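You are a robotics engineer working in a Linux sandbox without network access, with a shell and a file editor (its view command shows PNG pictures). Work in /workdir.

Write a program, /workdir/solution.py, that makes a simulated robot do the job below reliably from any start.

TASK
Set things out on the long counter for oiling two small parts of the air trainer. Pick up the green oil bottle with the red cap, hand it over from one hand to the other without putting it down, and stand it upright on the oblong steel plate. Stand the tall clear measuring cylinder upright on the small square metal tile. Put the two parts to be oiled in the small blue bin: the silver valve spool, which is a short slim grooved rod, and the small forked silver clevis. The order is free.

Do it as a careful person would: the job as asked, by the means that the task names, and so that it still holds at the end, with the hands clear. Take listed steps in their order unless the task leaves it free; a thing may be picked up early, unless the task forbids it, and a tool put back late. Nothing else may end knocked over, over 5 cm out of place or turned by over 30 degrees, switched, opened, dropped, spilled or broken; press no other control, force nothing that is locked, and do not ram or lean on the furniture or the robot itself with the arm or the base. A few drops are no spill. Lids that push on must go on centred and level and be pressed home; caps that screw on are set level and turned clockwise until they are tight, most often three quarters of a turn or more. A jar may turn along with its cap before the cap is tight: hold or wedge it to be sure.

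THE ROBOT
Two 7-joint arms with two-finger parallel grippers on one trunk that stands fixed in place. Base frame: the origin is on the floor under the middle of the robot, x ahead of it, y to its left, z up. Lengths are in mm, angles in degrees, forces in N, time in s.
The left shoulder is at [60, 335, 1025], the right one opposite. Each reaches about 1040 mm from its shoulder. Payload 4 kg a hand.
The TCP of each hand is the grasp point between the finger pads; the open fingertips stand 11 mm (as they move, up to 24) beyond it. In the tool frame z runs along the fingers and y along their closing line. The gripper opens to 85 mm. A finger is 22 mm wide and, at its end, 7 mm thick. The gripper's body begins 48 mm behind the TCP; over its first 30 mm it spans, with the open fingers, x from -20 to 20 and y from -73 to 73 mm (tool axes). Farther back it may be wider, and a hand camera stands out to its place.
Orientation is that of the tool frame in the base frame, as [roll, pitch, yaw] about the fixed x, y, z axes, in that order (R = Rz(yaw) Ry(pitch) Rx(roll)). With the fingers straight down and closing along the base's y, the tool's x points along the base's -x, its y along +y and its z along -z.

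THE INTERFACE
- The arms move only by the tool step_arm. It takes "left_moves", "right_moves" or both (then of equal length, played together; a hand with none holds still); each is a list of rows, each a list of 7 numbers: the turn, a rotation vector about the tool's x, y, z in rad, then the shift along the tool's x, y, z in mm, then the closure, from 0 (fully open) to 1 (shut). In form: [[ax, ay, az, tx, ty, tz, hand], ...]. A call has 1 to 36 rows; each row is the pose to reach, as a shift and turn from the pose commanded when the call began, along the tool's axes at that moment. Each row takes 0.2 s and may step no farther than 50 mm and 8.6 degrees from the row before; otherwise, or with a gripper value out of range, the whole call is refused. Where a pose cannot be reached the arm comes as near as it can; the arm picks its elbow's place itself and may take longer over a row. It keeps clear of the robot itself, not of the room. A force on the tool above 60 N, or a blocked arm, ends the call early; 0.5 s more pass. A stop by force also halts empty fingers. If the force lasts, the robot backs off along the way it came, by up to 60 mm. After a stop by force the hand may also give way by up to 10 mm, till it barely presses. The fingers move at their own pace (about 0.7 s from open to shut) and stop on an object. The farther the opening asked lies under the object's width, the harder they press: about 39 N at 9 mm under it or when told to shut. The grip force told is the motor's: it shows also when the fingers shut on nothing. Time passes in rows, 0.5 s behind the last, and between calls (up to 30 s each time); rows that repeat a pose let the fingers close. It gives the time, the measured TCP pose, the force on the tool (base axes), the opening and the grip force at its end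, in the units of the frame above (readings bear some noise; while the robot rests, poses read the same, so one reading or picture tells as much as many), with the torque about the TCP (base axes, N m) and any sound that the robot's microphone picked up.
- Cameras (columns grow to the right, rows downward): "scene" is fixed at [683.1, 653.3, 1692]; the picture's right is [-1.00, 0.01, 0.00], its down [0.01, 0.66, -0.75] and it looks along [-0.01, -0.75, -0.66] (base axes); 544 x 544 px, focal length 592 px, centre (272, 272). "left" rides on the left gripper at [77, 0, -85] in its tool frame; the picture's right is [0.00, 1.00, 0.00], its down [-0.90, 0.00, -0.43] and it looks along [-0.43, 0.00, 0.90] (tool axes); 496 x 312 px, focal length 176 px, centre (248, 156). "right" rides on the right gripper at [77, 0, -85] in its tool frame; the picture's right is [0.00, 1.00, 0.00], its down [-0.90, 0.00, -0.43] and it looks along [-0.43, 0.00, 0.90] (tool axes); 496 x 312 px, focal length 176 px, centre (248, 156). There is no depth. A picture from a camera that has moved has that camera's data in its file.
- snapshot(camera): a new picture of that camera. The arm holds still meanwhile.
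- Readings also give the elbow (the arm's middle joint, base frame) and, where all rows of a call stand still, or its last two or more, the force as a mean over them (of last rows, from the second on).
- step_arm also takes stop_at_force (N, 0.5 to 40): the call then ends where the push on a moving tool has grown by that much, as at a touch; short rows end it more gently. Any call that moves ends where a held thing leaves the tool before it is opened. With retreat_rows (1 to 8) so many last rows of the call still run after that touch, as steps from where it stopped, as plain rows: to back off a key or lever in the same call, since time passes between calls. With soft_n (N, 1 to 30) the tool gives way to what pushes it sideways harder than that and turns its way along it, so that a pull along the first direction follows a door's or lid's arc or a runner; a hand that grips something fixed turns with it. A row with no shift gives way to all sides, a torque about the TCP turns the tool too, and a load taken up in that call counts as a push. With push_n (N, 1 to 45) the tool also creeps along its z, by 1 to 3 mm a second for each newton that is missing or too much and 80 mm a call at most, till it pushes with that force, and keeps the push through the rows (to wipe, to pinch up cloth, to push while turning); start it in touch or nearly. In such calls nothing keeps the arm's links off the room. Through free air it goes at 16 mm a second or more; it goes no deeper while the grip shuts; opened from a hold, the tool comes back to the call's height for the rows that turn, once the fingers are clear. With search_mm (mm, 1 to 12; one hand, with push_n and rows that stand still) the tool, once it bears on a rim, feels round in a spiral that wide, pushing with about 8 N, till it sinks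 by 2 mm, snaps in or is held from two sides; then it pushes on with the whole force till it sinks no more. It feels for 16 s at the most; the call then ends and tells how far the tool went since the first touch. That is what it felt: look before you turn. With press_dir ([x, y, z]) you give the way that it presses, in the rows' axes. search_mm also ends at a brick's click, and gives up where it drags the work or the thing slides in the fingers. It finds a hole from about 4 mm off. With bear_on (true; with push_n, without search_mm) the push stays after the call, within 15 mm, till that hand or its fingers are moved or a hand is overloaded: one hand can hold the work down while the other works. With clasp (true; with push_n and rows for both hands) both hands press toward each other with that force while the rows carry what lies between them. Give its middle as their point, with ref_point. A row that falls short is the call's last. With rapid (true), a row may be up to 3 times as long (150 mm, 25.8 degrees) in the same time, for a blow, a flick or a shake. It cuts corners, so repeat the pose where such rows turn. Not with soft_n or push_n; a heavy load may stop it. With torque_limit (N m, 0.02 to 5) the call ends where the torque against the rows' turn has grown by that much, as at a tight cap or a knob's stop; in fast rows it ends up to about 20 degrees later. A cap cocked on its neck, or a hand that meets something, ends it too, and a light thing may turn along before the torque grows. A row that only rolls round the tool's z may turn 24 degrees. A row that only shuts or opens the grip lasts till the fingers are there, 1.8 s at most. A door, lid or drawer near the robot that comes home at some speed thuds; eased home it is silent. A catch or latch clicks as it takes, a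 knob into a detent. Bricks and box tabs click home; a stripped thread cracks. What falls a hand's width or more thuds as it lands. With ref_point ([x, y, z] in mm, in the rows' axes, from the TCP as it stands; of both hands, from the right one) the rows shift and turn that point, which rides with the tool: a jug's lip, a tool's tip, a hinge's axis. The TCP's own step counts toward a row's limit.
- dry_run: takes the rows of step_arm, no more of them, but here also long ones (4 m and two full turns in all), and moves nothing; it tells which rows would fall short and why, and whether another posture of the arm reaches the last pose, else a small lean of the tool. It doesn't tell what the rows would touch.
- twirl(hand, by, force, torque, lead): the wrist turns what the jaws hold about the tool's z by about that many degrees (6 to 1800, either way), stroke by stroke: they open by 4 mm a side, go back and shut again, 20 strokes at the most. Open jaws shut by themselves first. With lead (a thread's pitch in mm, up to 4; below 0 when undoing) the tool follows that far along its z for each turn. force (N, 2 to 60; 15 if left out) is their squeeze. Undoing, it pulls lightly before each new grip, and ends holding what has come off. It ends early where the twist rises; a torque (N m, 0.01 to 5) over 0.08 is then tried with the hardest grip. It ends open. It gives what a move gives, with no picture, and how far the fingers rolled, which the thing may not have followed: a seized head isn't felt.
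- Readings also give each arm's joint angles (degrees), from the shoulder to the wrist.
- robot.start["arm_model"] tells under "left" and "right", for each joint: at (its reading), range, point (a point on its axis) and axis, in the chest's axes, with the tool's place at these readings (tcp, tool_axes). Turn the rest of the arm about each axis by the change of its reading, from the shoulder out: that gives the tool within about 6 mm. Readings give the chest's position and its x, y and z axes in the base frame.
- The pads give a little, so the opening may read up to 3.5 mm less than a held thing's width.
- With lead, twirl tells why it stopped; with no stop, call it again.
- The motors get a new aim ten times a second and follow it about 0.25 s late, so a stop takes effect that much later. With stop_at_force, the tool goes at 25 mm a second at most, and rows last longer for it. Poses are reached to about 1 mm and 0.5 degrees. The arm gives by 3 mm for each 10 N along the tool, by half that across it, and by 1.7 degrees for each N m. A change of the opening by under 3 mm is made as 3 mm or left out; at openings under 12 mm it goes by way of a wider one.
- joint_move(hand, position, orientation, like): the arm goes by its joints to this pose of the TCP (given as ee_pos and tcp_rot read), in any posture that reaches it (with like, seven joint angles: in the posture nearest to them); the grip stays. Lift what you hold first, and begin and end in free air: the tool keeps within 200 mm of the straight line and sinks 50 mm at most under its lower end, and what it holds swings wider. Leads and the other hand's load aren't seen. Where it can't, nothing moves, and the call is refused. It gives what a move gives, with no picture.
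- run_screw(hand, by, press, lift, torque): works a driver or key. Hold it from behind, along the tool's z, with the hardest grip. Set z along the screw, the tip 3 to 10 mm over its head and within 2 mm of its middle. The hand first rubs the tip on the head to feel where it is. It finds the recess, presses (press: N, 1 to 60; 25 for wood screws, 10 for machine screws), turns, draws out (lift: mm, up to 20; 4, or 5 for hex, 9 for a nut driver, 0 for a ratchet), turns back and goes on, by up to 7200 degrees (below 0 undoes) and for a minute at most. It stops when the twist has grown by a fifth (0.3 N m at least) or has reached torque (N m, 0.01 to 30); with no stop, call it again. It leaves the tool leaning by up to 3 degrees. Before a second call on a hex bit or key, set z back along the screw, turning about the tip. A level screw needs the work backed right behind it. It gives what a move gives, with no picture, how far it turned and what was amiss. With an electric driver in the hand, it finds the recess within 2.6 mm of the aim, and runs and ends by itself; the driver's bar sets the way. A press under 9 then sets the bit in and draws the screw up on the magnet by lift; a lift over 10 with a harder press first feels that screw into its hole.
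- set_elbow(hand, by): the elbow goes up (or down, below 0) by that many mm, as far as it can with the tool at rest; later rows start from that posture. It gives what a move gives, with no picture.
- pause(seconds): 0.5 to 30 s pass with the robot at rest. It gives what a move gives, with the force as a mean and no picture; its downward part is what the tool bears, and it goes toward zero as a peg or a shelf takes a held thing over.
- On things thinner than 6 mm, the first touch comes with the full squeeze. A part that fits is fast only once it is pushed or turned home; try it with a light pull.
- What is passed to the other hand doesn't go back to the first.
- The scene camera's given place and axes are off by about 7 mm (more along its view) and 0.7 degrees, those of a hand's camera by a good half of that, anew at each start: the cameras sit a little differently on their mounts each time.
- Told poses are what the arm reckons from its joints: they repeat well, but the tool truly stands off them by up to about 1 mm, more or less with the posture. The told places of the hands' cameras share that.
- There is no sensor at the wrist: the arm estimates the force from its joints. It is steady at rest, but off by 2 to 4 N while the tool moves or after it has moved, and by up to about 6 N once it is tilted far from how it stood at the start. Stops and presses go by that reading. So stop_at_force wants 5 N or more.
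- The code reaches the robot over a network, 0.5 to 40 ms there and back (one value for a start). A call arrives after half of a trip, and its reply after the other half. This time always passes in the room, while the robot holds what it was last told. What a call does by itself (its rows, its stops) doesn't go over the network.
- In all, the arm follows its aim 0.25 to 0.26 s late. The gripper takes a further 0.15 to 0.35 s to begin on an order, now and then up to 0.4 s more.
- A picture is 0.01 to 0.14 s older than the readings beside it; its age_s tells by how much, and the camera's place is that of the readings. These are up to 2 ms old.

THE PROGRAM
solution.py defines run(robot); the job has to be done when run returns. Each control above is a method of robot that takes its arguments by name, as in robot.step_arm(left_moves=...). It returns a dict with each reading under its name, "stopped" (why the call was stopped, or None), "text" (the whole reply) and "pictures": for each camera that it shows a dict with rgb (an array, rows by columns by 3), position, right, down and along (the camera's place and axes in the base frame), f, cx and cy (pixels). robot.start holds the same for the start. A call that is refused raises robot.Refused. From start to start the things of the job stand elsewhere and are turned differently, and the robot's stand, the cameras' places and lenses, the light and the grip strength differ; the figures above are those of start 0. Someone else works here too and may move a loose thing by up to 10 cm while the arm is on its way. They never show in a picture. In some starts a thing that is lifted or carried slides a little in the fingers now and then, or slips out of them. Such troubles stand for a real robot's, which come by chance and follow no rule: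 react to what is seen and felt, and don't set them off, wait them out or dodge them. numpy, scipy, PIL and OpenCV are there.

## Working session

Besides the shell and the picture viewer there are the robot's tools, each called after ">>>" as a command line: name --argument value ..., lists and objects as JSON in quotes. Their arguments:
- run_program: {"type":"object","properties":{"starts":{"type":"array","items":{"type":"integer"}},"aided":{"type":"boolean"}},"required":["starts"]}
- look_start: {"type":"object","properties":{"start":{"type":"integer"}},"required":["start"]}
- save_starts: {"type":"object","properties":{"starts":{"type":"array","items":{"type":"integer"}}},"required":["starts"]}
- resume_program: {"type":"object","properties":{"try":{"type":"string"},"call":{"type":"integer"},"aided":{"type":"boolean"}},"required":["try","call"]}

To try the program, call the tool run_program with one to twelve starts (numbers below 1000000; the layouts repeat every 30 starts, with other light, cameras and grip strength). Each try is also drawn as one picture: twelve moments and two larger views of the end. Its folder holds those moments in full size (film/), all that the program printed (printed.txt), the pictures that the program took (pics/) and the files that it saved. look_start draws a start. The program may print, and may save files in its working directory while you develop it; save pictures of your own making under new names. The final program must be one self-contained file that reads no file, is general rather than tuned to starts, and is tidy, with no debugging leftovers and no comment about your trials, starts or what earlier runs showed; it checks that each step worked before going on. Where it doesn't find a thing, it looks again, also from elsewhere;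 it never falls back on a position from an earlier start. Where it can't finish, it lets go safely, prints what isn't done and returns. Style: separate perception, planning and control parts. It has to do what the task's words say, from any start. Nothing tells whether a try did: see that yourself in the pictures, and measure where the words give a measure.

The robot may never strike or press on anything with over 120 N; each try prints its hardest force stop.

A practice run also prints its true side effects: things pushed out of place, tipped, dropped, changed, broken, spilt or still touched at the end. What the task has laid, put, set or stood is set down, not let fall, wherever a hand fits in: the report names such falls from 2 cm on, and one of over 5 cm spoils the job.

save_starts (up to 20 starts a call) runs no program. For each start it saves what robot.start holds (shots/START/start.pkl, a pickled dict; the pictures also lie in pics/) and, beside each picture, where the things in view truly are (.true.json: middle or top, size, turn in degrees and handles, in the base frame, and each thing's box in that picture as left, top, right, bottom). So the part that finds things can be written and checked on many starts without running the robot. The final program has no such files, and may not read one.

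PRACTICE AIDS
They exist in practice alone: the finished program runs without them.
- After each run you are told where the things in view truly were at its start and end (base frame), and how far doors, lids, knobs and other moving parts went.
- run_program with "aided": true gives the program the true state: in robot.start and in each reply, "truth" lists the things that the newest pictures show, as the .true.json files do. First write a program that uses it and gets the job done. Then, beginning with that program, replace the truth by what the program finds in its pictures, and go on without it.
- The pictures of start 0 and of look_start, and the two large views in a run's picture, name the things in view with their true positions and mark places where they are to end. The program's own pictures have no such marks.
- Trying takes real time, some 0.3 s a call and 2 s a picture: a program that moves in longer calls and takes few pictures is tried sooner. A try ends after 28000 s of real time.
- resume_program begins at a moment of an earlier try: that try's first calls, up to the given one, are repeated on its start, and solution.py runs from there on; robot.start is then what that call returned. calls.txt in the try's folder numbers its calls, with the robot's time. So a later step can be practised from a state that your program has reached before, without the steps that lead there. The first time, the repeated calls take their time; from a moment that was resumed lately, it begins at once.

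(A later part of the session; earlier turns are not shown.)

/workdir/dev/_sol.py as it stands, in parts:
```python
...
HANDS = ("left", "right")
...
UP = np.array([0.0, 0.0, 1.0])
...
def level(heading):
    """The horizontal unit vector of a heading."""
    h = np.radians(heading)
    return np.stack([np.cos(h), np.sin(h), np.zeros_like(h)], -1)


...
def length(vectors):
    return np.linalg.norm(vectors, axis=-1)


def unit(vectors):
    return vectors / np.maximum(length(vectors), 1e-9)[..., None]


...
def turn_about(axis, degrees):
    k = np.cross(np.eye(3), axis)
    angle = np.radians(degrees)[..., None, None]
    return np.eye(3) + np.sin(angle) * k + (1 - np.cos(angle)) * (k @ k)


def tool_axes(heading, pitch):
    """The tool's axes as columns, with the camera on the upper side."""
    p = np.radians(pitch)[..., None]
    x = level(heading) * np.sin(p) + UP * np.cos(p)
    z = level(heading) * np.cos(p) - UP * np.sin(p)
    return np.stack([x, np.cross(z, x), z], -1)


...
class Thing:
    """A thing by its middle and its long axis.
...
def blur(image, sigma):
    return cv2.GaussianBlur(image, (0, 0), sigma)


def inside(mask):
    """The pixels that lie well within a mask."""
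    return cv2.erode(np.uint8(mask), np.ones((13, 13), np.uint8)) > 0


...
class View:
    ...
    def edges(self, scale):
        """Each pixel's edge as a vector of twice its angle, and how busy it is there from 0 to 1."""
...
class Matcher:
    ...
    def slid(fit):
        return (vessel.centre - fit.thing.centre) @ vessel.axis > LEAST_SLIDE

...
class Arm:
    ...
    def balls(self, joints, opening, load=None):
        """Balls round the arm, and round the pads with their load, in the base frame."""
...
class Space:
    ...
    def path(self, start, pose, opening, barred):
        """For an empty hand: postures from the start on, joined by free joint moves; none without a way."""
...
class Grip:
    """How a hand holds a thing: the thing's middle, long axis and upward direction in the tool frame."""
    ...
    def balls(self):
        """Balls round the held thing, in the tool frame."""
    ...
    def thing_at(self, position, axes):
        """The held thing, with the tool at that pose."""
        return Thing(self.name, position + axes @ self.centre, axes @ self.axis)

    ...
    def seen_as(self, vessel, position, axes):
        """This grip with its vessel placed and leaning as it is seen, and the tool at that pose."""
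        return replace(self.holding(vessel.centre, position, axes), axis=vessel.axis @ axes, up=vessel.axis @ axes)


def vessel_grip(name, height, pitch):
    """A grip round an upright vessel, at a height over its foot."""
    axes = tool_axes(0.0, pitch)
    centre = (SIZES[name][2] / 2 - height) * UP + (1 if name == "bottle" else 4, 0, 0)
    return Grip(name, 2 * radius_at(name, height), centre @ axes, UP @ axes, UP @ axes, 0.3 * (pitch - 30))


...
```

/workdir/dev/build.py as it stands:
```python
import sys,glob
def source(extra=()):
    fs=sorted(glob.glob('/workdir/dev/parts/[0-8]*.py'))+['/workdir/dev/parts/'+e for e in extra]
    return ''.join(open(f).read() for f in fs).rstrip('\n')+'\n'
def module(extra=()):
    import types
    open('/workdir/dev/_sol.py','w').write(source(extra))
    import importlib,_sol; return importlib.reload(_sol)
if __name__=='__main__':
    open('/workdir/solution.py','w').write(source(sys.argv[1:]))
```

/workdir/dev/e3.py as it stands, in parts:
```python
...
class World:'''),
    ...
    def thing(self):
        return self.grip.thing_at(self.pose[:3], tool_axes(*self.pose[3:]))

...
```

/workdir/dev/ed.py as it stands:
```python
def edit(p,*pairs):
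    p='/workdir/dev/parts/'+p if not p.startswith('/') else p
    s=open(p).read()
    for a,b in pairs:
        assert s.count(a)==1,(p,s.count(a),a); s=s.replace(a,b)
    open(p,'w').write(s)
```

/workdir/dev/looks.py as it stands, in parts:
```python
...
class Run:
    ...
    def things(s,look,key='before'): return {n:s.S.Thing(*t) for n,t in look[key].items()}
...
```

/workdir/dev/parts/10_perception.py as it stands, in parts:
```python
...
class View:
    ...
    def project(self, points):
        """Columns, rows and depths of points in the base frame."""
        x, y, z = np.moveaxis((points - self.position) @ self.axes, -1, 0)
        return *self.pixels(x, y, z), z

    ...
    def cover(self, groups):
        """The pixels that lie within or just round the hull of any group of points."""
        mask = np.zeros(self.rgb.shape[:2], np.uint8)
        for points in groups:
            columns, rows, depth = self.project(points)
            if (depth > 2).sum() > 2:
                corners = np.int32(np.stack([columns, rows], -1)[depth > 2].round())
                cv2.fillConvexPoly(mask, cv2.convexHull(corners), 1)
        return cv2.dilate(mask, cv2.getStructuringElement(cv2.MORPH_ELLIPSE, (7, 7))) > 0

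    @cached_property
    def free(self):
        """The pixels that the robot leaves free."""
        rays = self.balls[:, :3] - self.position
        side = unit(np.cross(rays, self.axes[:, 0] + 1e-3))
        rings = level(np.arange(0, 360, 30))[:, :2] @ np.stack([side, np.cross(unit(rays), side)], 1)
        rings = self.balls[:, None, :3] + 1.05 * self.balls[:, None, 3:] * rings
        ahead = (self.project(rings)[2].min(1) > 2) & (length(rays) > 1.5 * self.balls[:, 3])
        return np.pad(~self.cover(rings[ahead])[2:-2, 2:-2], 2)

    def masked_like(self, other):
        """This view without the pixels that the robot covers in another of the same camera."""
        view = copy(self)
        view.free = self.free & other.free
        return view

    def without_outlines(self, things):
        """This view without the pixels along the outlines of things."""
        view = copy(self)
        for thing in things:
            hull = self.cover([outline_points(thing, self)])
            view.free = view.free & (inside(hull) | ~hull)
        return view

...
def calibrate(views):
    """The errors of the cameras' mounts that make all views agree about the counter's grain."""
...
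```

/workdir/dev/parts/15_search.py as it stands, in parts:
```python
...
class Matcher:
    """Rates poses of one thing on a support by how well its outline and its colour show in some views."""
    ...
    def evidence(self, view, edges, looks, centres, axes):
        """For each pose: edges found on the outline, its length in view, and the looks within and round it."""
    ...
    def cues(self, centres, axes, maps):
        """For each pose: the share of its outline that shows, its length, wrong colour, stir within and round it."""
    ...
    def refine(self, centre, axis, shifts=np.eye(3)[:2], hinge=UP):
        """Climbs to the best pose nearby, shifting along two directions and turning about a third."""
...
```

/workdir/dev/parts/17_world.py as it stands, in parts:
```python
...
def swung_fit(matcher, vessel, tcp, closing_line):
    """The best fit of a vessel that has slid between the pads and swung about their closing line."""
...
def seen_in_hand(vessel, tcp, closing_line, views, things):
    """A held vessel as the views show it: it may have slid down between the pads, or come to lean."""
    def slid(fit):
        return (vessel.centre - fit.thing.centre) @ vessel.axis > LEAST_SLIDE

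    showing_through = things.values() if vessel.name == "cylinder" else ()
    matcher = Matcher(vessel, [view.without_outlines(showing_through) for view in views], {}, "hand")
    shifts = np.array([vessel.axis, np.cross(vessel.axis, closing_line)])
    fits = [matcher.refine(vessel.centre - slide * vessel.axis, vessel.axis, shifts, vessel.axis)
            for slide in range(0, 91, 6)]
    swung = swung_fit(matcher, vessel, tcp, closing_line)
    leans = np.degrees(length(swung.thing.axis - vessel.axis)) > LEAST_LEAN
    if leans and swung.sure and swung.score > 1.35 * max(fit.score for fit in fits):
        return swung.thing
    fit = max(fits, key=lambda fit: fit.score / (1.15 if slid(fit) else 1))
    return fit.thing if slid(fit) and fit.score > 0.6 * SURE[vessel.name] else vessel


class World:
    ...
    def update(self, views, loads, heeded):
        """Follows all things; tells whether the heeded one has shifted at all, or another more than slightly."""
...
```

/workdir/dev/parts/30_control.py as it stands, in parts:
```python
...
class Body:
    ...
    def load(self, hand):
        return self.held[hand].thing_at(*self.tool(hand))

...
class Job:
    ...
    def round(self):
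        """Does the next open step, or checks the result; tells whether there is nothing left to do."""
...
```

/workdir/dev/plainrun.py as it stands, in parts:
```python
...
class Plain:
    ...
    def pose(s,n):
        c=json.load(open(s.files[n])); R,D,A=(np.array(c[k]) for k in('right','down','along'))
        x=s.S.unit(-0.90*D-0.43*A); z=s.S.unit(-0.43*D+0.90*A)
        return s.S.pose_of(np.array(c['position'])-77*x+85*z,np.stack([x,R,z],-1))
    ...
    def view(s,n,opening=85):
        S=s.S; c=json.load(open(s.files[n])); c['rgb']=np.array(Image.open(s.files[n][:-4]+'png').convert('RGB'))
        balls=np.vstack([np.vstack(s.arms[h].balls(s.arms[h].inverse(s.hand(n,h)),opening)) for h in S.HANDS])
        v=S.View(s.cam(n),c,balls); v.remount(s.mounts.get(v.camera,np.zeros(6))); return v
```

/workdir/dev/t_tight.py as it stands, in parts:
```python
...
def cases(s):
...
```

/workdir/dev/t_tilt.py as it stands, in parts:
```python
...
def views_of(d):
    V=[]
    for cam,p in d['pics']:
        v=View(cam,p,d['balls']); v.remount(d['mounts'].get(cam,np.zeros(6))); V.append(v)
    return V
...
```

View /workdir/dev/strip.png

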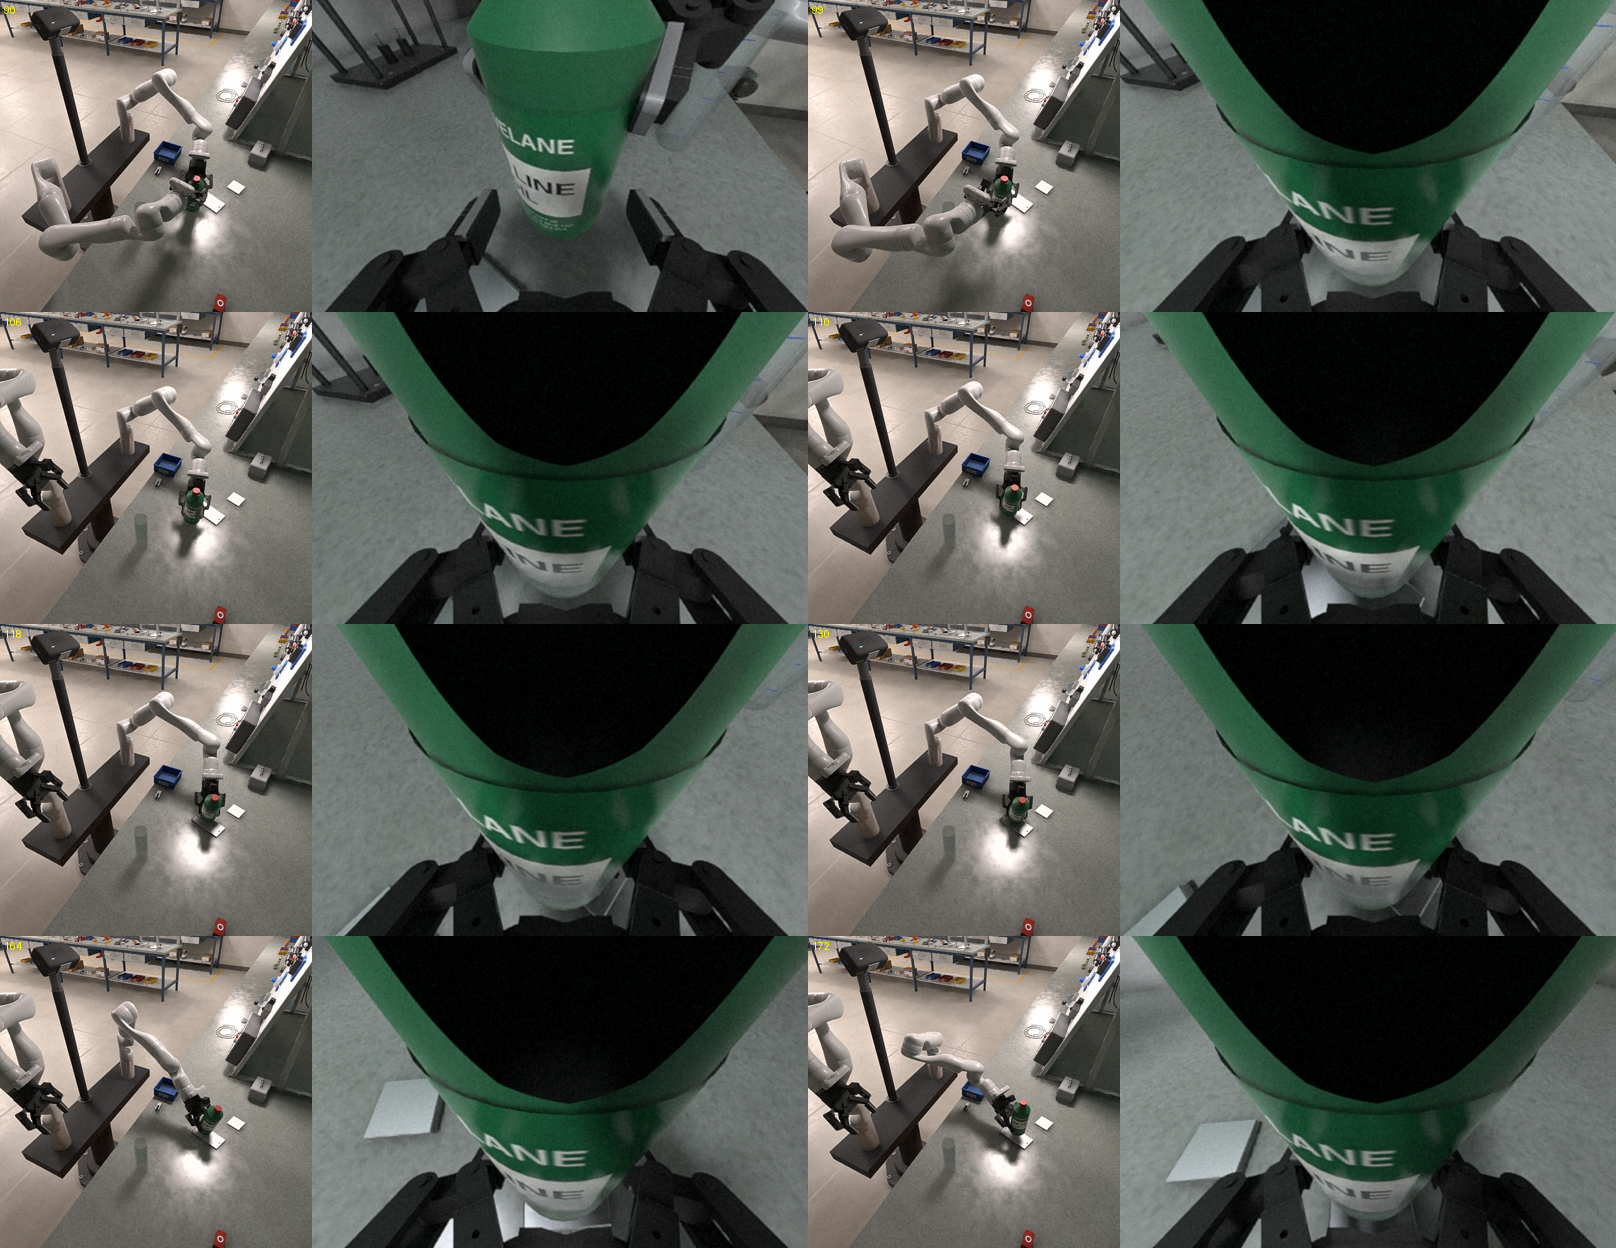

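```bash
cd /workdir/dev; cat held_data.py t_tilt4.py; cat > t_253.py <<'E'
import build,numpy as np,pickle,os
from plainrun import Plain
np.set_printoptions(precision=2,suppress=True,linewidth=200)
S=build.module(); P=Plain(S,'052_start253')
if not os.path.exists('w253.pkl'):
    views=[P.view(n) for n in sorted(P.files)[:9]]; pickle.dump(S.calibrate(views),open('w253.pkl','wb'))
P.mounts=pickle.load(open('w253.pkl','rb'))
g=S.vessel_grip('bottle',35,22.)
for n in (99,106,110,118,122,141,164,172):
    V=[P.view(k,66) for k in (n,n+1,n+2)]; pose=P.pose(n+1); axes=S.tool_axes(pose[3],pose[4]); t=g.thing_at(pose[:3],axes)
    M=S.Matcher(t,V,{},'hand'); shifts=np.array([t.axis,np.cross(t.axis,axes[:,1])])
    a=M.refine(t.centre,t.axis,shifts,t.axis); b=S.swung_fit(M,t,pose[:3],axes[:,1]); r=S.seen_in_hand(t,pose[:3],axes[:,1],V,{})
    print(n,'kept' if r is t else 'CHANGED')
    for f in (a,b):
        gg=g.seen_as(f.thing,pose[:3],axes)
        print('   h %.0f pitch %.1f'%(gg.height,gg.upright_pitch),gg.centre,'score %.2f'%f.score,np.ravel(M.cues(f.thing.centre[None],f.thing.axis[None],M.fine))[:3],[np.ravel(S.Matcher(t,[v],{},'hand').evidence(v,*m,f.thing.centre[None],f.thing.axis[None]))[[0,1,2,4]].round(1) for v,m in zip(V[:2],M.fine)])
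print(np.array(V[1].rgb[20:60,230:260]).reshape(-1,3).mean(0),V[1].rgb[20:60,230:260].max())
E
export OMP_NUM_THREADS=1 OPENBLAS_NUM_THREADS=1; python3 t_253.py
```

```text
"""caches the logged looks with a held vessel"""
import build,looks,sys,glob,os,pickle,numpy as np
S=build.module()
for f in sorted(glob.glob('/workdir/runs/*/looks.pkl')):
    run=f.split('/')[-2]
    if run<sys.argv[1] or os.path.exists(f'/tmp/held/{run}.pkl'): continue
    try: R=looks.Run(S,run)
    except Exception as e: print(run,e); continue
    out=[]
    for lk in R.looks:
        call=lk['call']-1
        if any(R.L[c][0]!='snapshot' for c in range(call-2,call+1)): continue
        for h,g in R.held(lk).items():
            if g.name not in S.PROFILES: continue
            t=R.L[call][3].get(g.name)
            if not t or call-t['call']>=3: continue
            pos,axes=R.tool(call,h); balls=np.vstack([R.balls(call,x) for x in S.HANDS])
            pics=[(R.L[c][1]['camera'],R.L[c][2]['pictures'][R.L[c][1]['camera']]) for c in range(call-2,call+1)]
            out.append(dict(run=run,call=call,hand=h,grip=(g.name,g.width,g.centre,g.axis,g.up),pos=pos,axes=axes,balls=balls,pics=pics,mounts=R.mounts,truth=t,things=lk['before']))
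    pickle.dump(out,open(f'/tmp/held/{run}.pkl','wb')); print(run,len(out),end='; ')
"""the program's seen_in_hand on all logged looks, with the logged prior"""
import build,sys,glob,pickle,numpy as np,cv2,time
cv2.setNumThreads(1)
S=build.module()
from _sol import *
from t_tilt import views_of
def one(f):
    res=[]
    for d in pickle.load(open(f,'rb')):
        g=Grip(*d['grip']); load=g.thing_at(d['pos'],d['axes']); T=np.array(d['truth']['centre']); things={n:Thing(*t) for n,t in d['things'].items()}
        seen=seen_in_hand(load,d['pos'],d['axes'][:,1],views_of(d),things); tl=lambda t: np.degrees(np.arccos(min(1,t.axis[2])))
        res.append((d['run'],d['call'],g.name,seen is not load,length(load.centre-T),length(seen.centre-T),d['truth']['tilt'],tl(load),tl(seen)))
    return res
if __name__=='__main__':
    from multiprocessing import Pool
    with Pool(2) as p: D=sum(p.map(one,sorted(glob.glob('/tmp/held/*.pkl')),1),[])
    pickle.dump(D,open('/tmp/tilt4.pkl','wb')); f=lambda d:'%s %d %s err %.0f->%.0f tilt true %d %.0f->%.0f'%(d[0],d[1],d[2][:3],*d[4:])
    print(len(D),'looks; changed',sum(d[3] for d in D))
    print('made worse:',*[f(d) for d in D if d[5]>d[4]+3 or abs(d[8]-d[6])>abs(d[7]-d[6])+1.5],sep='\n  ')
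    print('left wrong:',*[f(d) for d in D if d[5]>12 or abs(d[8]-d[6])>4],sep='\n  ')
99 kept
   h 34 pitch 22.0 [ 47.5   -0.   -18.25] score 0.29 [  0.54 265.81   0.69] [array([0., 0., 0., 0.], dtype=float32), array([ 38.8, 125.5,   3.4,   5.6], dtype=float32)]
   h 36 pitch 17.8 [ 44.86  -0.   -20.44] score 0.23 [  0.32 215.83   0.54] [array([0., 0., 0., 0.], dtype=float32), array([ 17.4, 101. ,   2.7,   5.5], dtype=float32)]
106 CHANGED
   h 33 pitch 22.0 [ 47.19  -0.   -20.68] score 0.17 [  0.3  142.64   0.65] [array([1.3, 2.8, 0.1, 0.1], dtype=float32), array([ 58.6, 139.9,   4.3,   7. ], dtype=float32)]
   h 20 pitch 37.9 [ 61.78   0.   -26.38] score 0.40 [ 0.5  77.54  0.44] [array([0., 0., 0., 0.], dtype=float32), array([68.4, 77.5,  1.7,  4.6], dtype=float32)]
110 CHANGED
   h 34 pitch 22.0 [ 47.19   0.   -20.68] score 0.12 [  0.2  148.14   0.63] [array([ 4.5, 10.8,  0.5,  0.5], dtype=float32), array([ 37.4, 137.4,   4. ,   6.9], dtype=float32)]
   h 19 pitch 37.8 [ 62.57  -0.   -27.1 ] score 0.42 [ 0.5  79.98  0.39] [array([0.3, 1.5, 0.1, 0.1], dtype=float32), array([69.7, 78.5,  1.4,  4.6], dtype=float32)]
118 CHANGED
   h 32 pitch 22.0 [ 49.54   0.   -18.53] score 0.13 [  0.24 201.28   0.69] [array([ 9.2, 13.9,  0.5,  0.8], dtype=float32), array([ 54.7, 187.4,   5.5,   8.2], dtype=float32)]
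   h 21 pitch 38.0 [ 61.41  -0.   -25.9 ] score 0.39 [ 0.48 81.18  0.44] [array([0.3, 3.4, 0.2, 0.2], dtype=float32), array([68. , 77.8,  1.9,  5.3], dtype=float32)]
122 CHANGED
   h 36 pitch 22.0 [ 44.52  -0.   -19.61] score 0.17 [  0.27 163.31   0.62] [array([ 6.9, 13. ,  0.5,  0.8], dtype=float32), array([ 54.1, 150.3,   3.8,   6.5], dtype=float32)]
   h 19 pitch 38.0 [ 62.31   0.   -26.66] score 0.39 [ 0.47 80.76  0.39] [array([0.3, 2.6, 0.1, 0.1], dtype=float32), array([65.3, 78.1,  1.4,  4.6], dtype=float32)]
141 kept
   h 35 pitch 22.0 [ 45.57  -0.   -20.03] score 0.16 [  0.31 156.93   0.7 ] [array([24.3, 27.5,  1.1,  1.3], dtype=float32), array([ 43.5, 129.4,   3.7,   5.7], dtype=float32)]
   h 15 pitch 24.0 [ 65.04   0.   -25.87] score 0.24 [  0.35 237.86   0.54] [array([22.2, 48.7,  1.2,  2.2], dtype=float32), array([ 80.6, 189.2,   2.9,   5.6], dtype=float32)]
164 kept
   h 35 pitch 22.0 [ 45.77   0.   -21.19] score 0.28 [  0.41 172.05   0.56] [array([73.6, 95.7,  2.1,  6.6], dtype=float32), array([22.3, 76.4,  3.7,  4.3], dtype=float32)]
   h 34 pitch 23.2 [ 46.95   0.   -20.26] score 0.33 [  0.45 178.     0.51] [array([ 88.2, 111.4,   2.5,   7.6], dtype=float32), array([19.2, 66.6,  3.1,  3.9], dtype=float32)]
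172 kept
   h 35 pitch 22.0 [ 46.5   -0.   -18.38] score 0.22 [  0.35 234.18   0.62] [array([ 63.6, 102.4,   2.5,   6.1], dtype=float32), array([ 39.8, 131.8,   4.6,   5.7], dtype=float32)]
   h 34 pitch 23.5 [ 47.07  -0.   -19.97] score 0.26 [  0.39 169.45   0.57] [array([71.4, 96. ,  2.1,  5.4], dtype=float32), array([17.6, 73.4,  3.2,  4.1], dtype=float32)]
[0.99 2.55 1.6 ] 11.0
```

```bash
cd /workdir/dev; ls /tmp/held | wc -l; du -sh /tmp/held; cat t_tilt.py | head -20; cat parts/92_lean.py; cat t_tilt3.py; python3 - <<'E'
import pickle,glob,numpy as np,collections
C=collections.Counter(); n=0
for f in sorted(glob.glob('/tmp/held/*.pkl')):
    s=set()
    for d in pickle.load(open(f,'rb')):
        name,w,c,a,u=d['grip']; n+=1
        if name=='bottle':
            rgb=dict(d['pics'])[d['hand']]['rgb']; blk=(rgb[:100,150:350].max(-1)<14).mean()
            s.add((round(85-c@a,-1),round(np.degrees(np.arctan2(-u[2],u[0]))),round(blk,0)>0.3))
    C.update(s)
print(n); print(sorted(C.items()))
E
```

```text
87
3.4G	/tmp/held
import build,sys,glob,os,pickle,numpy as np,cv2,time
cv2.setNumThreads(1)
S=build.module()
from _sol import *
def views_of(d):
    V=[]
    for cam,p in d['pics']:
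        v=View(cam,p,d['balls']); v.remount(d['mounts'].get(cam,np.zeros(6))); V.append(v)
    return V
def free_fit(vessel,line,views):
    m=Matcher(vessel,views,{},None); ahead=np.cross(vessel.axis,line)*-1; H=170
    def poses(q):
        top=vessel.centre+(H/2-q[:,:1])*vessel.axis+q[:,1:2]*ahead; foot=vessel.centre+(-H/2-q[:,:1])*vessel.axis+q[:,2:3]*ahead
        return (top+foot)/2,unit(top-foot)
    def climb(q,moves):
        for maps,step in((m.coarse,1),(m.fine,.4),(m.fine,.15)):
            for _ in range(6):
                Q=q+2.5*step*moves; sc,sh=m.rate(*poses(Q),maps); b=sc.argmax(); q=Q[b]
                if b==0: break
        return sc[b],q


# ---- development only: makes a vessel lean in the hand without the program knowing
_pick=Job.pick_up; DONE=set()
def pick_up(s,c):
    g=c.grip
    if g.name not in PROFILES or g.name in DONE or c.aside: return _pick(s,c)
    DONE.add(g.name); t=s.world.things[g.name]; k=int(t.centre[0]+t.centre[1])%4
    d=(-12,-7,7,12)[k] if g.height>60 else (7,11)[k%2]; p=c.pose[4]; d=max(d,6-p)
    g2=vessel_grip(g.name,g.height,p+d); _pick(s,replace(c,grip=g2,pose=g2.poses(t.centre,c.pose[3],p+d)))
    q=s.body.pose(c.hand); q[4]=p; q[2]+=8; s.body.glide(c.hand,q); s.body.held[c.hand]=g
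    print('  INJECTED',g.name,'h%.0f'%g.height,'pitch %.0f, truly %.0f'%(p,p+d))
Job.pick_up=pick_up
"""variants of the in-hand matcher"""
import build,sys,glob,os,pickle,numpy as np,cv2,time,zlib
cv2.setNumThreads(1)
S=build.module()
from _sol import *
from t_tilt import views_of
class Plain(Matcher):
    def rate(s,c,a,maps):
        sc,shown,fault,_,_=s.cues(c,a,maps); return sc*(1-fault**2),shown
def masked(V,things):
    out=[]
    for v in V:
        w=copy(v); free=v.free.copy()
        for t in things.values():
            m=np.uint8(v.cover([outline_points(t,v)])); free&=~((m>0)&(cv2.erode(m,np.ones((13,13),np.uint8))==0))
        w.free=free; w.edge_maps=v.edge_maps; out.append(w)
    return out
def parts(M,vessel,tcp,line,views):
    m=M(vessel,views,{},None); shifts=np.array([vessel.axis,np.cross(vessel.axis,line)])
    fits=[m.refine(vessel.centre-s*vessel.axis,vessel.axis,shifts,vessel.axis) for s in range(0,91,6)]
    pl=lambda f:(f.score,f.shown,f.thing.centre,f.thing.axis)
    return [pl(f) for f in fits],pl(S.swung_fit(m,vessel,tcp,line))
def one(f):
    res=[]; rng=np.random.default_rng(zlib.crc32(f.encode()))
    for d in pickle.load(open(f,'rb')):
        g=Grip(*d['grip'])
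        if g.name!='cylinder': continue
        load=g.thing_at(d['pos'],d['axes']); line=d['axes'][:,1]; V=views_of(d); T=np.array(d['truth']['centre']); things={n:Thing(*t) for n,t in d['things'].items()}
        over='tile' in things and things['tile'].gap_to(T)<25
        base=dict(run=d['run'],call=d['call'],name=g.name,height=g.height,T=T,tilt=d['truth']['tilt'],line=line,tcp=d['pos'],over=over); cases=[(0,0,load)]
        if d['truth']['tilt']<=1 and load.axis[2]>0.999:
            for _ in range(1+over):
                lean=rng.choice([4,6,9,15])*rng.choice([-1,1]); slide=rng.choice([0,15,30]); R=turn_about(line,lean)
                c=d['pos']+R@(T-d['pos']+slide*UP+rng.uniform(-4,4)*np.cross(UP,line)); c-=line*((c-d['pos'])@line); cases.append((lean,slide,Thing(g.name,c,R@UP)))
        for v in V: [v.edges(k) for k in(1,2,4)]; v.tints
        W=masked(V,things)
        for lean,slide,p in cases:
            res.append(dict(base,lean=lean,slide=slide,prior=(p.centre,p.axis),variants={k:parts(M,p,d['pos'],line,U) for k,M,U in(('old',Matcher,V),('plain',Plain,V),('masked',Plain,W))}))
    return res
if __name__=='__main__':
    from multiprocessing import Pool
    with Pool(2) as p: D=sum(p.map(one,sorted(glob.glob('/tmp/held/*.pkl')),1),[])
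    pickle.dump(D,open('/tmp/tilt3.pkl','wb')); print(len(D))
1969
[((np.float64(30.0), 18, np.False_), 24), ((np.float64(30.0), 18, np.True_), 2), ((np.float64(30.0), 22, np.False_), 1), ((np.float64(30.0), 22, np.True_), 1), ((np.float64(40.0), 18, np.False_), 41), ((np.float64(40.0), 18, np.True_), 3), ((np.float64(40.0), 22, np.False_), 9), ((np.float64(40.0), 22, np.True_), 6), ((np.float64(50.0), 18, np.False_), 1), ((np.float64(50.0), 22, np.False_), 1), ((np.float64(80.0), 20, np.False_), 1), ((np.float64(90.0), 18, np.False_), 4), ((np.float64(90.0), 22, np.False_), 81), ((np.float64(90.0), 32, np.False_), 6), ((np.float64(100.0), 20, np.False_), 1), ((np.float64(100.0), 22, np.False_), 1), ((np.float64(110.0), 22, np.False_), 1), ((np.float64(110.0), 32, np.False_), 1), ((np.float64(120.0), 22, np.False_), 1), ((np.float64(140.0), 22, np.False_), 5)]
```

```bash
cd /workdir/dev; cat > mk253.py <<'E'
import build,numpy as np,pickle,json
from plainrun import Plain
S=build.module(); P=Plain(S,'052_start253'); P.mounts=pickle.load(open('w253.pkl','rb')); g=S.vessel_grip('bottle',35,22.); out=[]
for n in (99,106,110,114,118,122,126,137,141,145,160,164,168,172):
    V=[P.view(k,66) for k in (n,n+1,n+2)]; pose=P.pose(n+1); axes=S.tool_axes(pose[3],pose[4]); t=g.thing_at(pose[:3],axes); pics=[]
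    for k,v in zip((n,n+1,n+2),V):
        c=json.load(open(P.files[k])); c['rgb']=np.uint8(v.rgb); pics.append((v.camera,c))
    out.append(dict(run='052_start253',call=n,hand='left',grip=(g.name,g.width,g.centre,g.axis,g.up),pos=pose[:3],axes=axes,balls=V[0].balls,pics=pics,mounts=P.mounts,truth=dict(centre=t.centre,tilt=round(abs(pose[4]-22))),things={}))
pickle.dump(out,open('/tmp/held/052_start253.pkl','wb'))
E
python3 mk253.py
cat > t_tilt5.py <<'E'
"""variants of the in-hand matcher for the bottle"""
import build,sys,glob,os,pickle,numpy as np,cv2,time,zlib
cv2.setNumThreads(1)
S=build.module()
from _sol import *
from t_tilt import views_of
def deep(v,place):
    w=copy(v); w.balls=v.balls[length((v.balls[:,:3]-v.position)[:,:2])-v.balls[:,3]<length((place-v.position)[:2])+10]; vars(w).pop('free',None)
    if not len(w.balls): return v
    return w
def lit(v):
    w=copy(v); w.free=v.free&inside(blur(v.rgb,2).max(-1)>8) if v.camera!='scene' else v.free; return w
def parts(vessel,tcp,line,views):
    m=Matcher(vessel,views,{},'hand'); shifts=np.array([vessel.axis,np.cross(vessel.axis,line)])
    fits=[m.refine(vessel.centre-s*vessel.axis,vessel.axis,shifts,vessel.axis) for s in range(0,91,6)]
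    pl=lambda f:(f.score,f.shown,f.thing.centre,f.thing.axis)
    return [pl(f) for f in fits],pl(S.swung_fit(m,vessel,tcp,line))
def one(f):
    res=[]; rng=np.random.default_rng(zlib.crc32(f.encode())); all_='253' in f
    for d in pickle.load(open(f,'rb')):
        g=Grip(*d['grip'])
        if g.name!='bottle': continue
        low=g.height<60
        if not all_ and rng.random()>(1 if low and g.upright_pitch>20 else 0.4 if low else 0.2): continue
        load=g.thing_at(d['pos'],d['axes']); line=d['axes'][:,1]; V=views_of(d); T=np.array(d['truth']['centre'])
        base=dict(run=d['run'],call=d['call'],name=g.name,height=g.height,pitch=g.upright_pitch,T=T,tilt=d['truth']['tilt'],line=line,tcp=d['pos'],axes=d['axes']); cases=[(0,0,load)]
        if d['truth']['tilt']<=1 and load.axis[2]>0.999 and rng.random()<.6:
            lean=rng.choice([0,5,9,15])*rng.choice([-1,1]); slide=rng.choice([0,15,30] if lean else [15,30]) *(not low or not lean); R=turn_about(line,lean)
            c=d['pos']+R@(T-d['pos']+slide*UP+rng.uniform(-3,3)*np.cross(UP,line)); c-=line*((c-d['pos'])@line); cases.append((lean,slide,Thing(g.name,c,R@UP)))
        for v in V: [v.edges(k) for k in(1,2,4)]; v.tints
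        D=[deep(v,load.centre) for v in V]
        for lean,slide,p in cases:
            res.append(dict(base,lean=lean,slide=slide,prior=(p.centre,p.axis),variants={k:parts(p,d['pos'],line,U) for k,U in(('old',V),('deep',D),('both',[lit(v) for v in D]))}))
    return res
if __name__=='__main__':
    from multiprocessing import Pool
    with Pool(2) as p: D=sum(p.map(one,sorted(glob.glob('/tmp/held/'+sys.argv[1])),1),[])
    pickle.dump(D,open('/tmp/tilt5.pkl','wb')); print(len(D))
E
cat > a_tilt5.py <<'E'
import pickle,numpy as np,sys
D=pickle.load(open('/tmp/tilt5.pkl','rb')); L=np.linalg.norm
def decide(d,k,ratio=1.35):
    fits,sw=d['variants'][k]; c,a=d['prior']; slid=lambda f:(c-f[2])@a>10
    top=max(f[0] for f in fits); leans=np.degrees(L(sw[3]-a))>2.5
    if leans and sw[0]>.28 and sw[0]>ratio*top: return 'lean',sw,sw[0]/top
    f=max(fits,key=lambda f:f[0]/(1.15 if slid(f) else 1))
    return ('slid',f,sw[0]/top*leans) if slid(f) and f[0]>.168 else ('kept',(f[0],f[1],c,a),sw[0]/top*leans)
tl=lambda a:np.degrees(np.arccos(min(1,a[2])))
for k in D[0]['variants']:
    print('==',k)
    for nm,sel in(('low22',lambda d:d['height']<60 and d['pitch']>20),('low18',lambda d:d['height']<60 and d['pitch']<=20),('high',lambda d:d['height']>=60)):
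        A=[d for d in D if sel(d) and not d['lean'] and not d['slide'] and L(d['prior'][0]-d['T'])<7 and abs(tl(d['prior'][1])-d['tilt'])<2.5]
        if not A: continue
        R=[decide(d,k) for d in A]
        print(nm,len(A),'score 0/10/50',np.round(np.percentile([r[1][0] for r in R],[0,10,50]),2),'shown',np.round(np.percentile([r[1][1] for r in R],[0,10,50])),'top ratios',np.round(sorted([r[2] for r in R])[-8:],2),'false',[(d['run'][-3:],d['call'],r[0]) for d,r in zip(A,R) if r[0]!='kept'])
        for lean in (0,5,9,15):
            B=[d for d in D if sel(d) and abs(d['lean'])==lean and (d['lean'] or d['slide'])]
            R=[decide(d,k) for d in B]
            print('    lean',lean,len(B),'right',sum(tl(r[1][3])<3 and L(r[1][2]-d['T'])<9 for d,r in zip(B,R)),'kept',sum(r[0]=='kept' for r in R),'min shown',min([round(r[1][1]) for r in R if r[0]=='lean'],default=0),end=';')
        print()
E
export OMP_NUM_THREADS=1 OPENBLAS_NUM_THREADS=1; time python3 t_tilt5.py '052*'; python3 a_tilt5.py
```

```text
14
== old
low22 14 score 0/10/50 [0.16 0.16 0.28] shown [ 76.  78. 164.] top ratios [1.19 1.36 1.41 1.58 1.73 2.1  2.15 2.28] false [('253', 106, 'lean'), ('253', 110, 'lean'), ('253', 118, 'lean'), ('253', 122, 'lean'), ('253', 126, 'slid'), ('253', 137, 'lean')]
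    lean 0 0 right 0 kept 0 min shown 0;    lean 5 0 right 0 kept 0 min shown 0;    lean 9 0 right 0 kept 0 min shown 0;    lean 15 0 right 0 kept 0 min shown 0;
== deep
low22 14 score 0/10/50 [0.38 0.4  0.45] shown [323. 333. 389.] top ratios [0.   0.   0.   0.   1.03 1.08 1.08 1.17] false []
    lean 0 0 right 0 kept 0 min shown 0;    lean 5 0 right 0 kept 0 min shown 0;    lean 9 0 right 0 kept 0 min shown 0;    lean 15 0 right 0 kept 0 min shown 0;
== both
low22 14 score 0/10/50 [0.41 0.42 0.49] shown [327. 346. 383.] top ratios [0. 0. 0. 0. 0. 0. 0. 0.] false []
    lean 0 0 right 0 kept 0 min shown 0;    lean 5 0 right 0 kept 0 min shown 0;    lean 9 0 right 0 kept 0 min shown 0;    lean 15 0 right 0 kept 0 min shown 0;
real	0m23.002s
user	0m22.551s
sys	0m0.218s
```

```bash
cd /workdir/dev; export OMP_NUM_THREADS=1 OPENBLAS_NUM_THREADS=1; time timeout 1500 python3 t_tilt5.py '*'; python3 a_tilt5.py
```

```text
758
== old
low22 101 score 0/10/50 [0.16 0.32 0.51] shown [ 76. 184. 401.] top ratios [1.19 1.36 1.41 1.58 1.73 2.1  2.15 2.28] false [('253', 106, 'lean'), ('253', 110, 'lean'), ('253', 118, 'lean'), ('253', 122, 'lean'), ('253', 126, 'slid'), ('253', 137, 'lean')]
    lean 0 19 right 18 kept 0 min shown 0;    lean 5 14 right 12 kept 2 min shown 235;    lean 9 18 right 17 kept 1 min shown 184;    lean 15 10 right 10 kept 0 min shown 187;
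low18 171 score 0/10/50 [0.25 0.4  0.53] shown [161. 198. 380.] top ratios [1.05 1.07 1.08 1.09 1.19 1.19 1.27 1.37] false [('115', 163, 'slid'), ('125', 98, 'lean')]
    lean 0 31 right 31 kept 0 min shown 0;    lean 5 18 right 16 kept 2 min shown 164;    lean 9 29 right 25 kept 0 min shown 159;    lean 15 34 right 34 kept 0 min shown 162;
high 170 score 0/10/50 [0.32 0.45 0.54] shown [368. 593. 775.] top ratios [0. 0. 0. 0. 0. 0. 0. 0.] false []
    lean 0 29 right 29 kept 0 min shown 0;    lean 5 28 right 25 kept 2 min shown 605;    lean 9 25 right 23 kept 0 min shown 177;    lean 15 15 right 15 kept 0 min shown 657;
== deep
low22 101 score 0/10/50 [0.36 0.44 0.56] shown [261. 379. 527.] top ratios [0.   0.   0.   0.   1.03 1.08 1.08 1.17] false []
    lean 0 19 right 19 kept 0 min shown 0;    lean 5 14 right 12 kept 2 min shown 284;    lean 9 18 right 16 kept 2 min shown 248;    lean 15 10 right 10 kept 0 min shown 387;
low18 171 score 0/10/50 [0.25 0.5  0.59] shown [221. 382. 571.] top ratios [0.   0.   0.   0.86 0.95 1.01 1.07 1.1 ] false [('115', 163, 'slid')]
    lean 0 31 right 31 kept 0 min shown 0;    lean 5 18 right 14 kept 4 min shown 378;    lean 9 29 right 28 kept 0 min shown 172;    lean 15 34 right 34 kept 0 min shown 355;
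high 170 score 0/10/50 [0.32 0.48 0.56] shown [392. 656. 978.] top ratios [0. 0. 0. 0. 0. 0. 0. 0.] false []
    lean 0 29 right 29 kept 0 min shown 0;    lean 5 28 right 25 kept 2 min shown 774;    lean 9 25 right 24 kept 0 min shown 669;    lean 15 15 right 15 kept 0 min shown 731;
== both
low22 101 score 0/10/50 [0.36 0.46 0.57] shown [261. 370. 514.] top ratios [0. 0. 0. 0. 0. 0. 0. 0.] false []
    lean 0 19 right 19 kept 0 min shown 0;    lean 5 14 right 13 kept 1 min shown 284;    lean 9 18 right 16 kept 2 min shown 260;    lean 15 10 right 10 kept 0 min shown 359;
low18 171 score 0/10/50 [0.25 0.5  0.59] shown [221. 382. 571.] top ratios [0.   0.   0.   0.   0.95 1.01 1.01 1.1 ] false [('115', 163, 'slid')]
    lean 0 31 right 31 kept 0 min shown 0;    lean 5 18 right 14 kept 4 min shown 378;    lean 9 29 right 28 kept 0 min shown 172;    lean 15 34 right 33 kept 0 min shown 355;
high 170 score 0/10/50 [0.32 0.48 0.56] shown [392. 656. 975.] top ratios [0. 0. 0. 0. 0. 0. 0. 0.] false []
    lean 0 29 right 29 kept 0 min shown 0;    lean 5 28 right 25 kept 2 min shown 774;    lean 9 25 right 24 kept 0 min shown 669;    lean 15 15 right 15 kept 0 min shown 731;
real	8m31.880s
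user	16m25.776s
sys	0m4.206s
```

```bash
cd /workdir/dev; cmp ../solution.py final_v4.py && echo "solution.py is v4"; diff -r parts_v4 parts | grep -v '^Only' | head -150; cat lint.py
```

```text
solution.py is v4
diff -r parts_v4/10_perception.py parts/10_perception.py
15a16,20
> def inside(mask):
>     """The pixels that lie well within a mask."""
>     return cv2.erode(np.uint8(mask), np.ones((13, 13), np.uint8)) > 0
> 
> 
85,86c90,91
<             hull = np.uint8(self.cover([outline_points(thing, self)]))
<             view.free = view.free & (hull == cv2.erode(hull, np.ones((13, 13), np.uint8)))
---
>             hull = self.cover([outline_points(thing, self)])
>             view.free = view.free & (inside(hull) | ~hull)
diff -r parts_v4/15_search.py parts/15_search.py
34,36c34,39
< def mouth_of(box):
<     """The inner corners of the bin's rim."""
<     return box.centre + (box.top - box.centre[2]) * UP + 1.35 * BIN_INSIDE * level(box.yaw + np.arange(45, 360, 90))
---
> def open_to_view(view, support):
>     """The pixels that can tell of a part on a support: the bin's mouth, or all but a block's own sides and edges."""
>     half = np.full(2, 0.95 * BIN_INSIDE) if support.name == "bin" else support.size[:2] / 2
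>     corners = grid(*np.outer(half, (-1, 1)), [support.size[2] / 2]).reshape(-1, 3)
>     top = view.cover([support.centre + corners @ turn_about(UP, -support.yaw)])
>     return top if support.name == "bin" else inside(top) | ~view.cover([outline_points(support, view)])
50,51c53,54
<             if support == "bin":
<                 free *= view.cover([mouth_of(things["bin"])])
---
>             if name in PARTS and support in things:
>                 free *= open_to_view(view, things[support])
98,99d100
<         if self.support == "supply":  # its edges run close round a part and mark it down
<             scores *= 1.25
diff -r parts_v4/17_world.py parts/17_world.py
70a71,75
>     def credible(self, fit):
>         """Whether a fit is sure, and not at a place where a close look has shown nothing."""
>         return fit.sure and not any(ghost.name == fit.thing.name and length(ghost.centre - fit.thing.centre) < 15
>                                     for ghost in self.refuted)
> 
72,74c77
<         """The best fit, but rather not one at a place where a close look has shown nothing."""
<         def refuted(thing):
<             return any(ghost.name == thing.name and length(ghost.centre - thing.centre) < 15 for ghost in self.refuted)
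---
>         return max(fits, key=lambda fit: (self.credible(fit), fit.weight), default=Fit())
76c79,80
<         return max(fits, key=lambda fit: (fit.sure and not refuted(fit.thing), fit.weight), default=Fit())
---
>     def find(self, names, views, choosy):
>         """Searches the whole counter for things; if choosy, doubtful fits wait for more views.
78,79c82,83
<     def find(self, names, views):
<         """Searches the whole counter for things; the first views also tell how the cameras are mounted."""
---
>         The first views also tell how the cameras are mounted.
>         """
88c92,93
<             if fit.sure:
---
>             doubtful = name in PARTS and not (self.credible(fit) and fit.weight > 0.7 * SURE[name])
>             if fit.sure and not (choosy and doubtful):
diff -r parts_v4/30_control.py parts/30_control.py
171,172c171,173
<             doubted = BYSTANDERS if lookouts is LOOKOUTS[-1] else ()
<             self.world.find([name for name in SIZES if name in (*missing, *doubted)], views)
---
>             last = lookouts is LOOKOUTS[-1]
>             names = [name for name in SIZES if name in missing or (last and name in BYSTANDERS)]
>             self.world.find(names, views, choosy=not last)
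diff -r parts_v4/90_truth.py parts/90_truth.py
48,49c48,49
< def find(s,names,views):
<     _find(s,names,views)
---
> def find(s,names,views,choosy):
>     _find(s,names,views,choosy)
import ast,re,build,collections
src=build.source(); tree=ast.parse(src); lines=src.split('\n')
print(len(lines),'lines')
for i,l in enumerate(lines,1):
    if len(l)>120: print('long',i,len(l),l.strip()[:80])
    if l!=l.rstrip(): print('trailing',i)
uses=collections.Counter()
for n in ast.walk(tree):
    if isinstance(n,ast.Name) and isinstance(n.ctx,ast.Load): uses[n.id]+=1
    if isinstance(n,ast.Attribute) and isinstance(n.ctx,ast.Load): uses[n.attr]+=1
for n in ast.walk(tree):
    if isinstance(n,(ast.FunctionDef,ast.ClassDef)) and not uses[n.name] and not n.name.startswith('__'): print('unused def',n.name)
    if isinstance(n,(ast.Import,ast.ImportFrom)):
        for a in n.names:
            if not uses[a.asname or a.name]: print('unused import',a.name)
    if isinstance(n,ast.Attribute) and isinstance(n.ctx,ast.Store) and not uses[n.attr]: print('unused attr',n.attr)
    if isinstance(n,ast.FunctionDef):
        loc={m.id for m in ast.walk(n) if isinstance(m,ast.Name) and isinstance(m.ctx,ast.Load)}
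        for m in ast.walk(n):
            if isinstance(m,ast.Name) and isinstance(m.ctx,ast.Store) and m.id not in loc and m.id!='_': print('unused local',n.name,m.id)
            if isinstance(m,ast.arg) and m.arg not in loc and m.arg not in('self','_'): print('unused arg',n.name,m.arg)
        if n.end_lineno-n.lineno>36: print('long function',n.name,n.end_lineno-n.lineno)
top=set()
for n in tree.body:
    if isinstance(n,ast.Assign):
        for t in n.targets:
            if t.id in top: print('twice',t.id)
            top.add(t.id)
            if not uses[t.id]: print('unused const',t.id)
import builtins
defined={n.id for n in ast.walk(tree) if isinstance(n,ast.Name) and isinstance(n.ctx,ast.Store)}|{n.name for n in ast.walk(tree) if isinstance(n,(ast.FunctionDef,ast.ClassDef))}|{n.arg for n in ast.walk(tree) if isinstance(n,ast.arg)}|{a.asname or a.name for n in ast.walk(tree) if isinstance(n,(ast.Import,ast.ImportFrom)) for a in n.names}|set(dir(builtins))|{n.name for n in ast.walk(tree) if isinstance(n,ast.ExceptHandler)}
print('undefined',{n.id for n in ast.walk(tree) if isinstance(n,ast.Name) and n.id not in defined})
print(re.findall(r'\n{4,}',src).__len__(),'triple blanks')
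print([l.strip() for l in lines if '#' in l and '-----' not in l])
```

```bash
cd /workdir/dev; python3 - <<'E'
from ed import edit
edit('10_perception.py',('''    @cached_property
    def free(self):
        """The pixels that the robot leaves free."""
        rays = self.balls[:, :3] - self.position
        side = unit(np.cross(rays, self.axes[:, 0] + 1e-3))
        rings = level(np.arange(0, 360, 30))[:, :2] @ np.stack([side, np.cross(unit(rays), side)], 1)
        rings = self.balls[:, None, :3] + 1.05 * self.balls[:, None, 3:] * rings
        ahead = (self.project(rings)[2].min(1) > 2) & (length(rays) > 1.5 * self.balls[:, 3])
        return np.pad(~self.cover(rings[ahead])[2:-2, 2:-2], 2)
''','''    def clear_of(self, balls):
        """The pixels that no ball covers."""
        rays = balls[:, :3] - self.position
        side = unit(np.cross(rays, self.axes[:, 0] + 1e-3))
        rings = level(np.arange(0, 360, 30))[:, :2] @ np.stack([side, np.cross(unit(rays), side)], 1)
        rings = balls[:, None, :3] + 1.05 * balls[:, None, 3:] * rings
        ahead = (self.project(rings)[2].min(1) > 2) & (length(rays) > 1.5 * balls[:, 3])
        return np.pad(~self.cover(rings[ahead])[2:-2, 2:-2], 2)

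    @cached_property
    def free(self):
        """The pixels that the robot leaves free."""
        return self.clear_of(self.balls)

    def up_to(self, vessel):
        """This view for an opaque vessel: what is behind it doesn't hide it; what is too near the lens is black."""
        view = copy(self)
        distances = length((self.balls[:, :3] - self.position)[:, :2]) - self.balls[:, 3]
        view.free = self.clear_of(self.balls[distances < length((vessel.centre - self.position)[:2]) + 10])
        if self.camera in HANDS:
            view.free &= inside(blur(self.rgb, 2).max(-1) > 8)
        return view
'''))
edit('17_world.py',('''    showing_through = things.values() if vessel.name == "cylinder" else ()
    matcher = Matcher(vessel, [view.without_outlines(showing_through) for view in views], {}, "hand")
''','''    clear = vessel.name == "cylinder"
    views = [view.without_outlines(things.values()) if clear else view.up_to(vessel) for view in views]
    matcher = Matcher(vessel, views, {}, "hand")
'''))
E
python3 lint.py; ls -la /tmp/tilt3.pkl; python3 - <<'E'
import pickle,numpy as np
D=pickle.load(open('/tmp/tilt3.pkl','rb')); L=np.linalg.norm; tl=lambda a:np.degrees(np.arccos(min(1,a[2])))
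rows=[];true=[]
for d in D:
    fits,sw=d['variants']['masked']; c,a=d['prior']; top=max(f[0] for f in fits); ang=np.degrees(L(sw[3]-a))
    if not d['lean'] and L(c-d['T'])<7 and abs(tl(a)-d['tilt'])<2.5: rows.append((sw[0]/top*(ang>2.5),sw[0],sw[1],ang,d['run'],d['call']))
    elif d['lean'] and ang>2.5 and sw[0]>.17 and sw[0]>1.35*top: true.append((sw[0]/top,sw[0],sw[1]))
print(len(rows))
for r in sorted(rows)[::-1][:12]: print('%.2f score %.2f shown %.0f ang %.0f %s %d'%r)
print(len(true),np.percentile(true,[0,2,10,50],axis=0).round(2))
E
```

```text
2214 lines
unused def run
long function grasp 39
undefined set()
0 triple blanks
['# The things and the robot', 'SIZES = {  # in the order in which they are looked for, the plainest first', 'PROFILES = {  # (height, radius) of the two vessels', "# Perception: pictures and the cameras' true places", "# Perception: the things' outlines", '# Perception: finding things', '# Perception: keeping track of the things', '# Planning: the arms', "ARM_WEIGHTS = (18.2, 20.4, 11.1)  # the arm's weight as shared out to its elbow, wrist and TCP", '# Planning: free space and paths', "OVER_RIM = 2.0  # a part skims the bin's rim, so that it can't fall far into the bin", "FURNITURE = [(-10, 0, 0, 0, 0, 60, 0, 2000), (1100, -1330, 0, 500, 500, 0, 0, 2000)]  # the trunk, the counter's end", '# Planning: grips and the order of the work', "PART_GRIPS = (  # the fingers' play, shifts, gaps and leeway: roomy grips first, then those for tight places", '# Ways to take and to leave things', '# Whole transfers', '# The order', '# Control: the arms', '# Control: the job', '# Looking', '# Moving', '# Skills', '# The whole']
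-rw-r--r-- 1 agent agent 10414606 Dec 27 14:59 /tmp/tilt3.pkl
520
1.30 score 0.41 shown 340 ang 3 027_start116 61
1.24 score 0.31 shown 364 ang 3 025_start100 149
1.21 score 0.28 shown 413 ang 4 023_start93 138
1.18 score 0.33 shown 398 ang 4 027_start113 202
1.10 score 0.30 shown 445 ang 3 023_start93 134
1.05 score 0.31 shown 309 ang 4 025_start103 166
0.00 score 0.57 shown 214 ang 2 046_start241 154
0.00 score 0.54 shown 557 ang 0 025_start102 48
0.00 score 0.54 shown 321 ang 0 029_start124 162
0.00 score 0.54 shown 330 ang 0 023_start99 111
0.00 score 0.53 shown 394 ang 0 029_start125 164
0.00 score 0.52 shown 339 ang 0 027_start110 168
653 [[1.3500e+00 2.6000e-01 1.7047e+02]
 [1.3800e+00 2.9000e-01 2.4766e+02]
 [1.5000e+00 3.4000e-01 3.1695e+02]
 [2.0000e+00 4.3000e-01 4.5590e+02]]
```

```bash
cd /workdir/dev; export OMP_NUM_THREADS=1 OPENBLAS_NUM_THREADS=1; cp /tmp/tilt4.pkl /tmp/tilt4_v4.pkl; time timeout 570 python3 t_tilt4.py
```

```text
1983 looks; changed 110
made worse:
  027_start115 163 bot err 1->16 tilt true 0 0->0
  027_start115 179 bot err 17->31 tilt true 0 0->0
left wrong:
  025_start101 48 bot err 53->7 tilt true 7 0->0
  025_start101 56 bot err 54->11 tilt true 30 1->35
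  025_start101 60 bot err 54->10 tilt true 30 0->34
  025_start107 44 bot err 54->3 tilt true 5 0->0
  025_start107 47 bot err 3->3 tilt true 5 0->0
  027_start115 163 bot err 1->16 tilt true 0 0->0
  027_start115 167 bot err 17->17 tilt true 1 0->0
  027_start115 171 bot err 17->17 tilt true 0 0->0
  027_start115 175 bot err 17->17 tilt true 0 0->0
  027_start115 179 bot err 17->31 tilt true 0 0->0
  027_start115 183 bot err 17->17 tilt true 1 0->0
  046_start101 48 bot err 51->6 tilt true 6 0->0
  046_start101 51 bot err 6->6 tilt true 6 0->0
  046_start101 55 bot err 6->6 tilt true 5 1->1
  046_start101 59 bot err 6->6 tilt true 6 0->0
  046_start146 101 bot err 51->4 tilt true 5 0->0
  046_start146 104 bot err 4->4 tilt true 5 0->0
real	8m55.252s
user	17m10.379s
sys	0m13.807s
```

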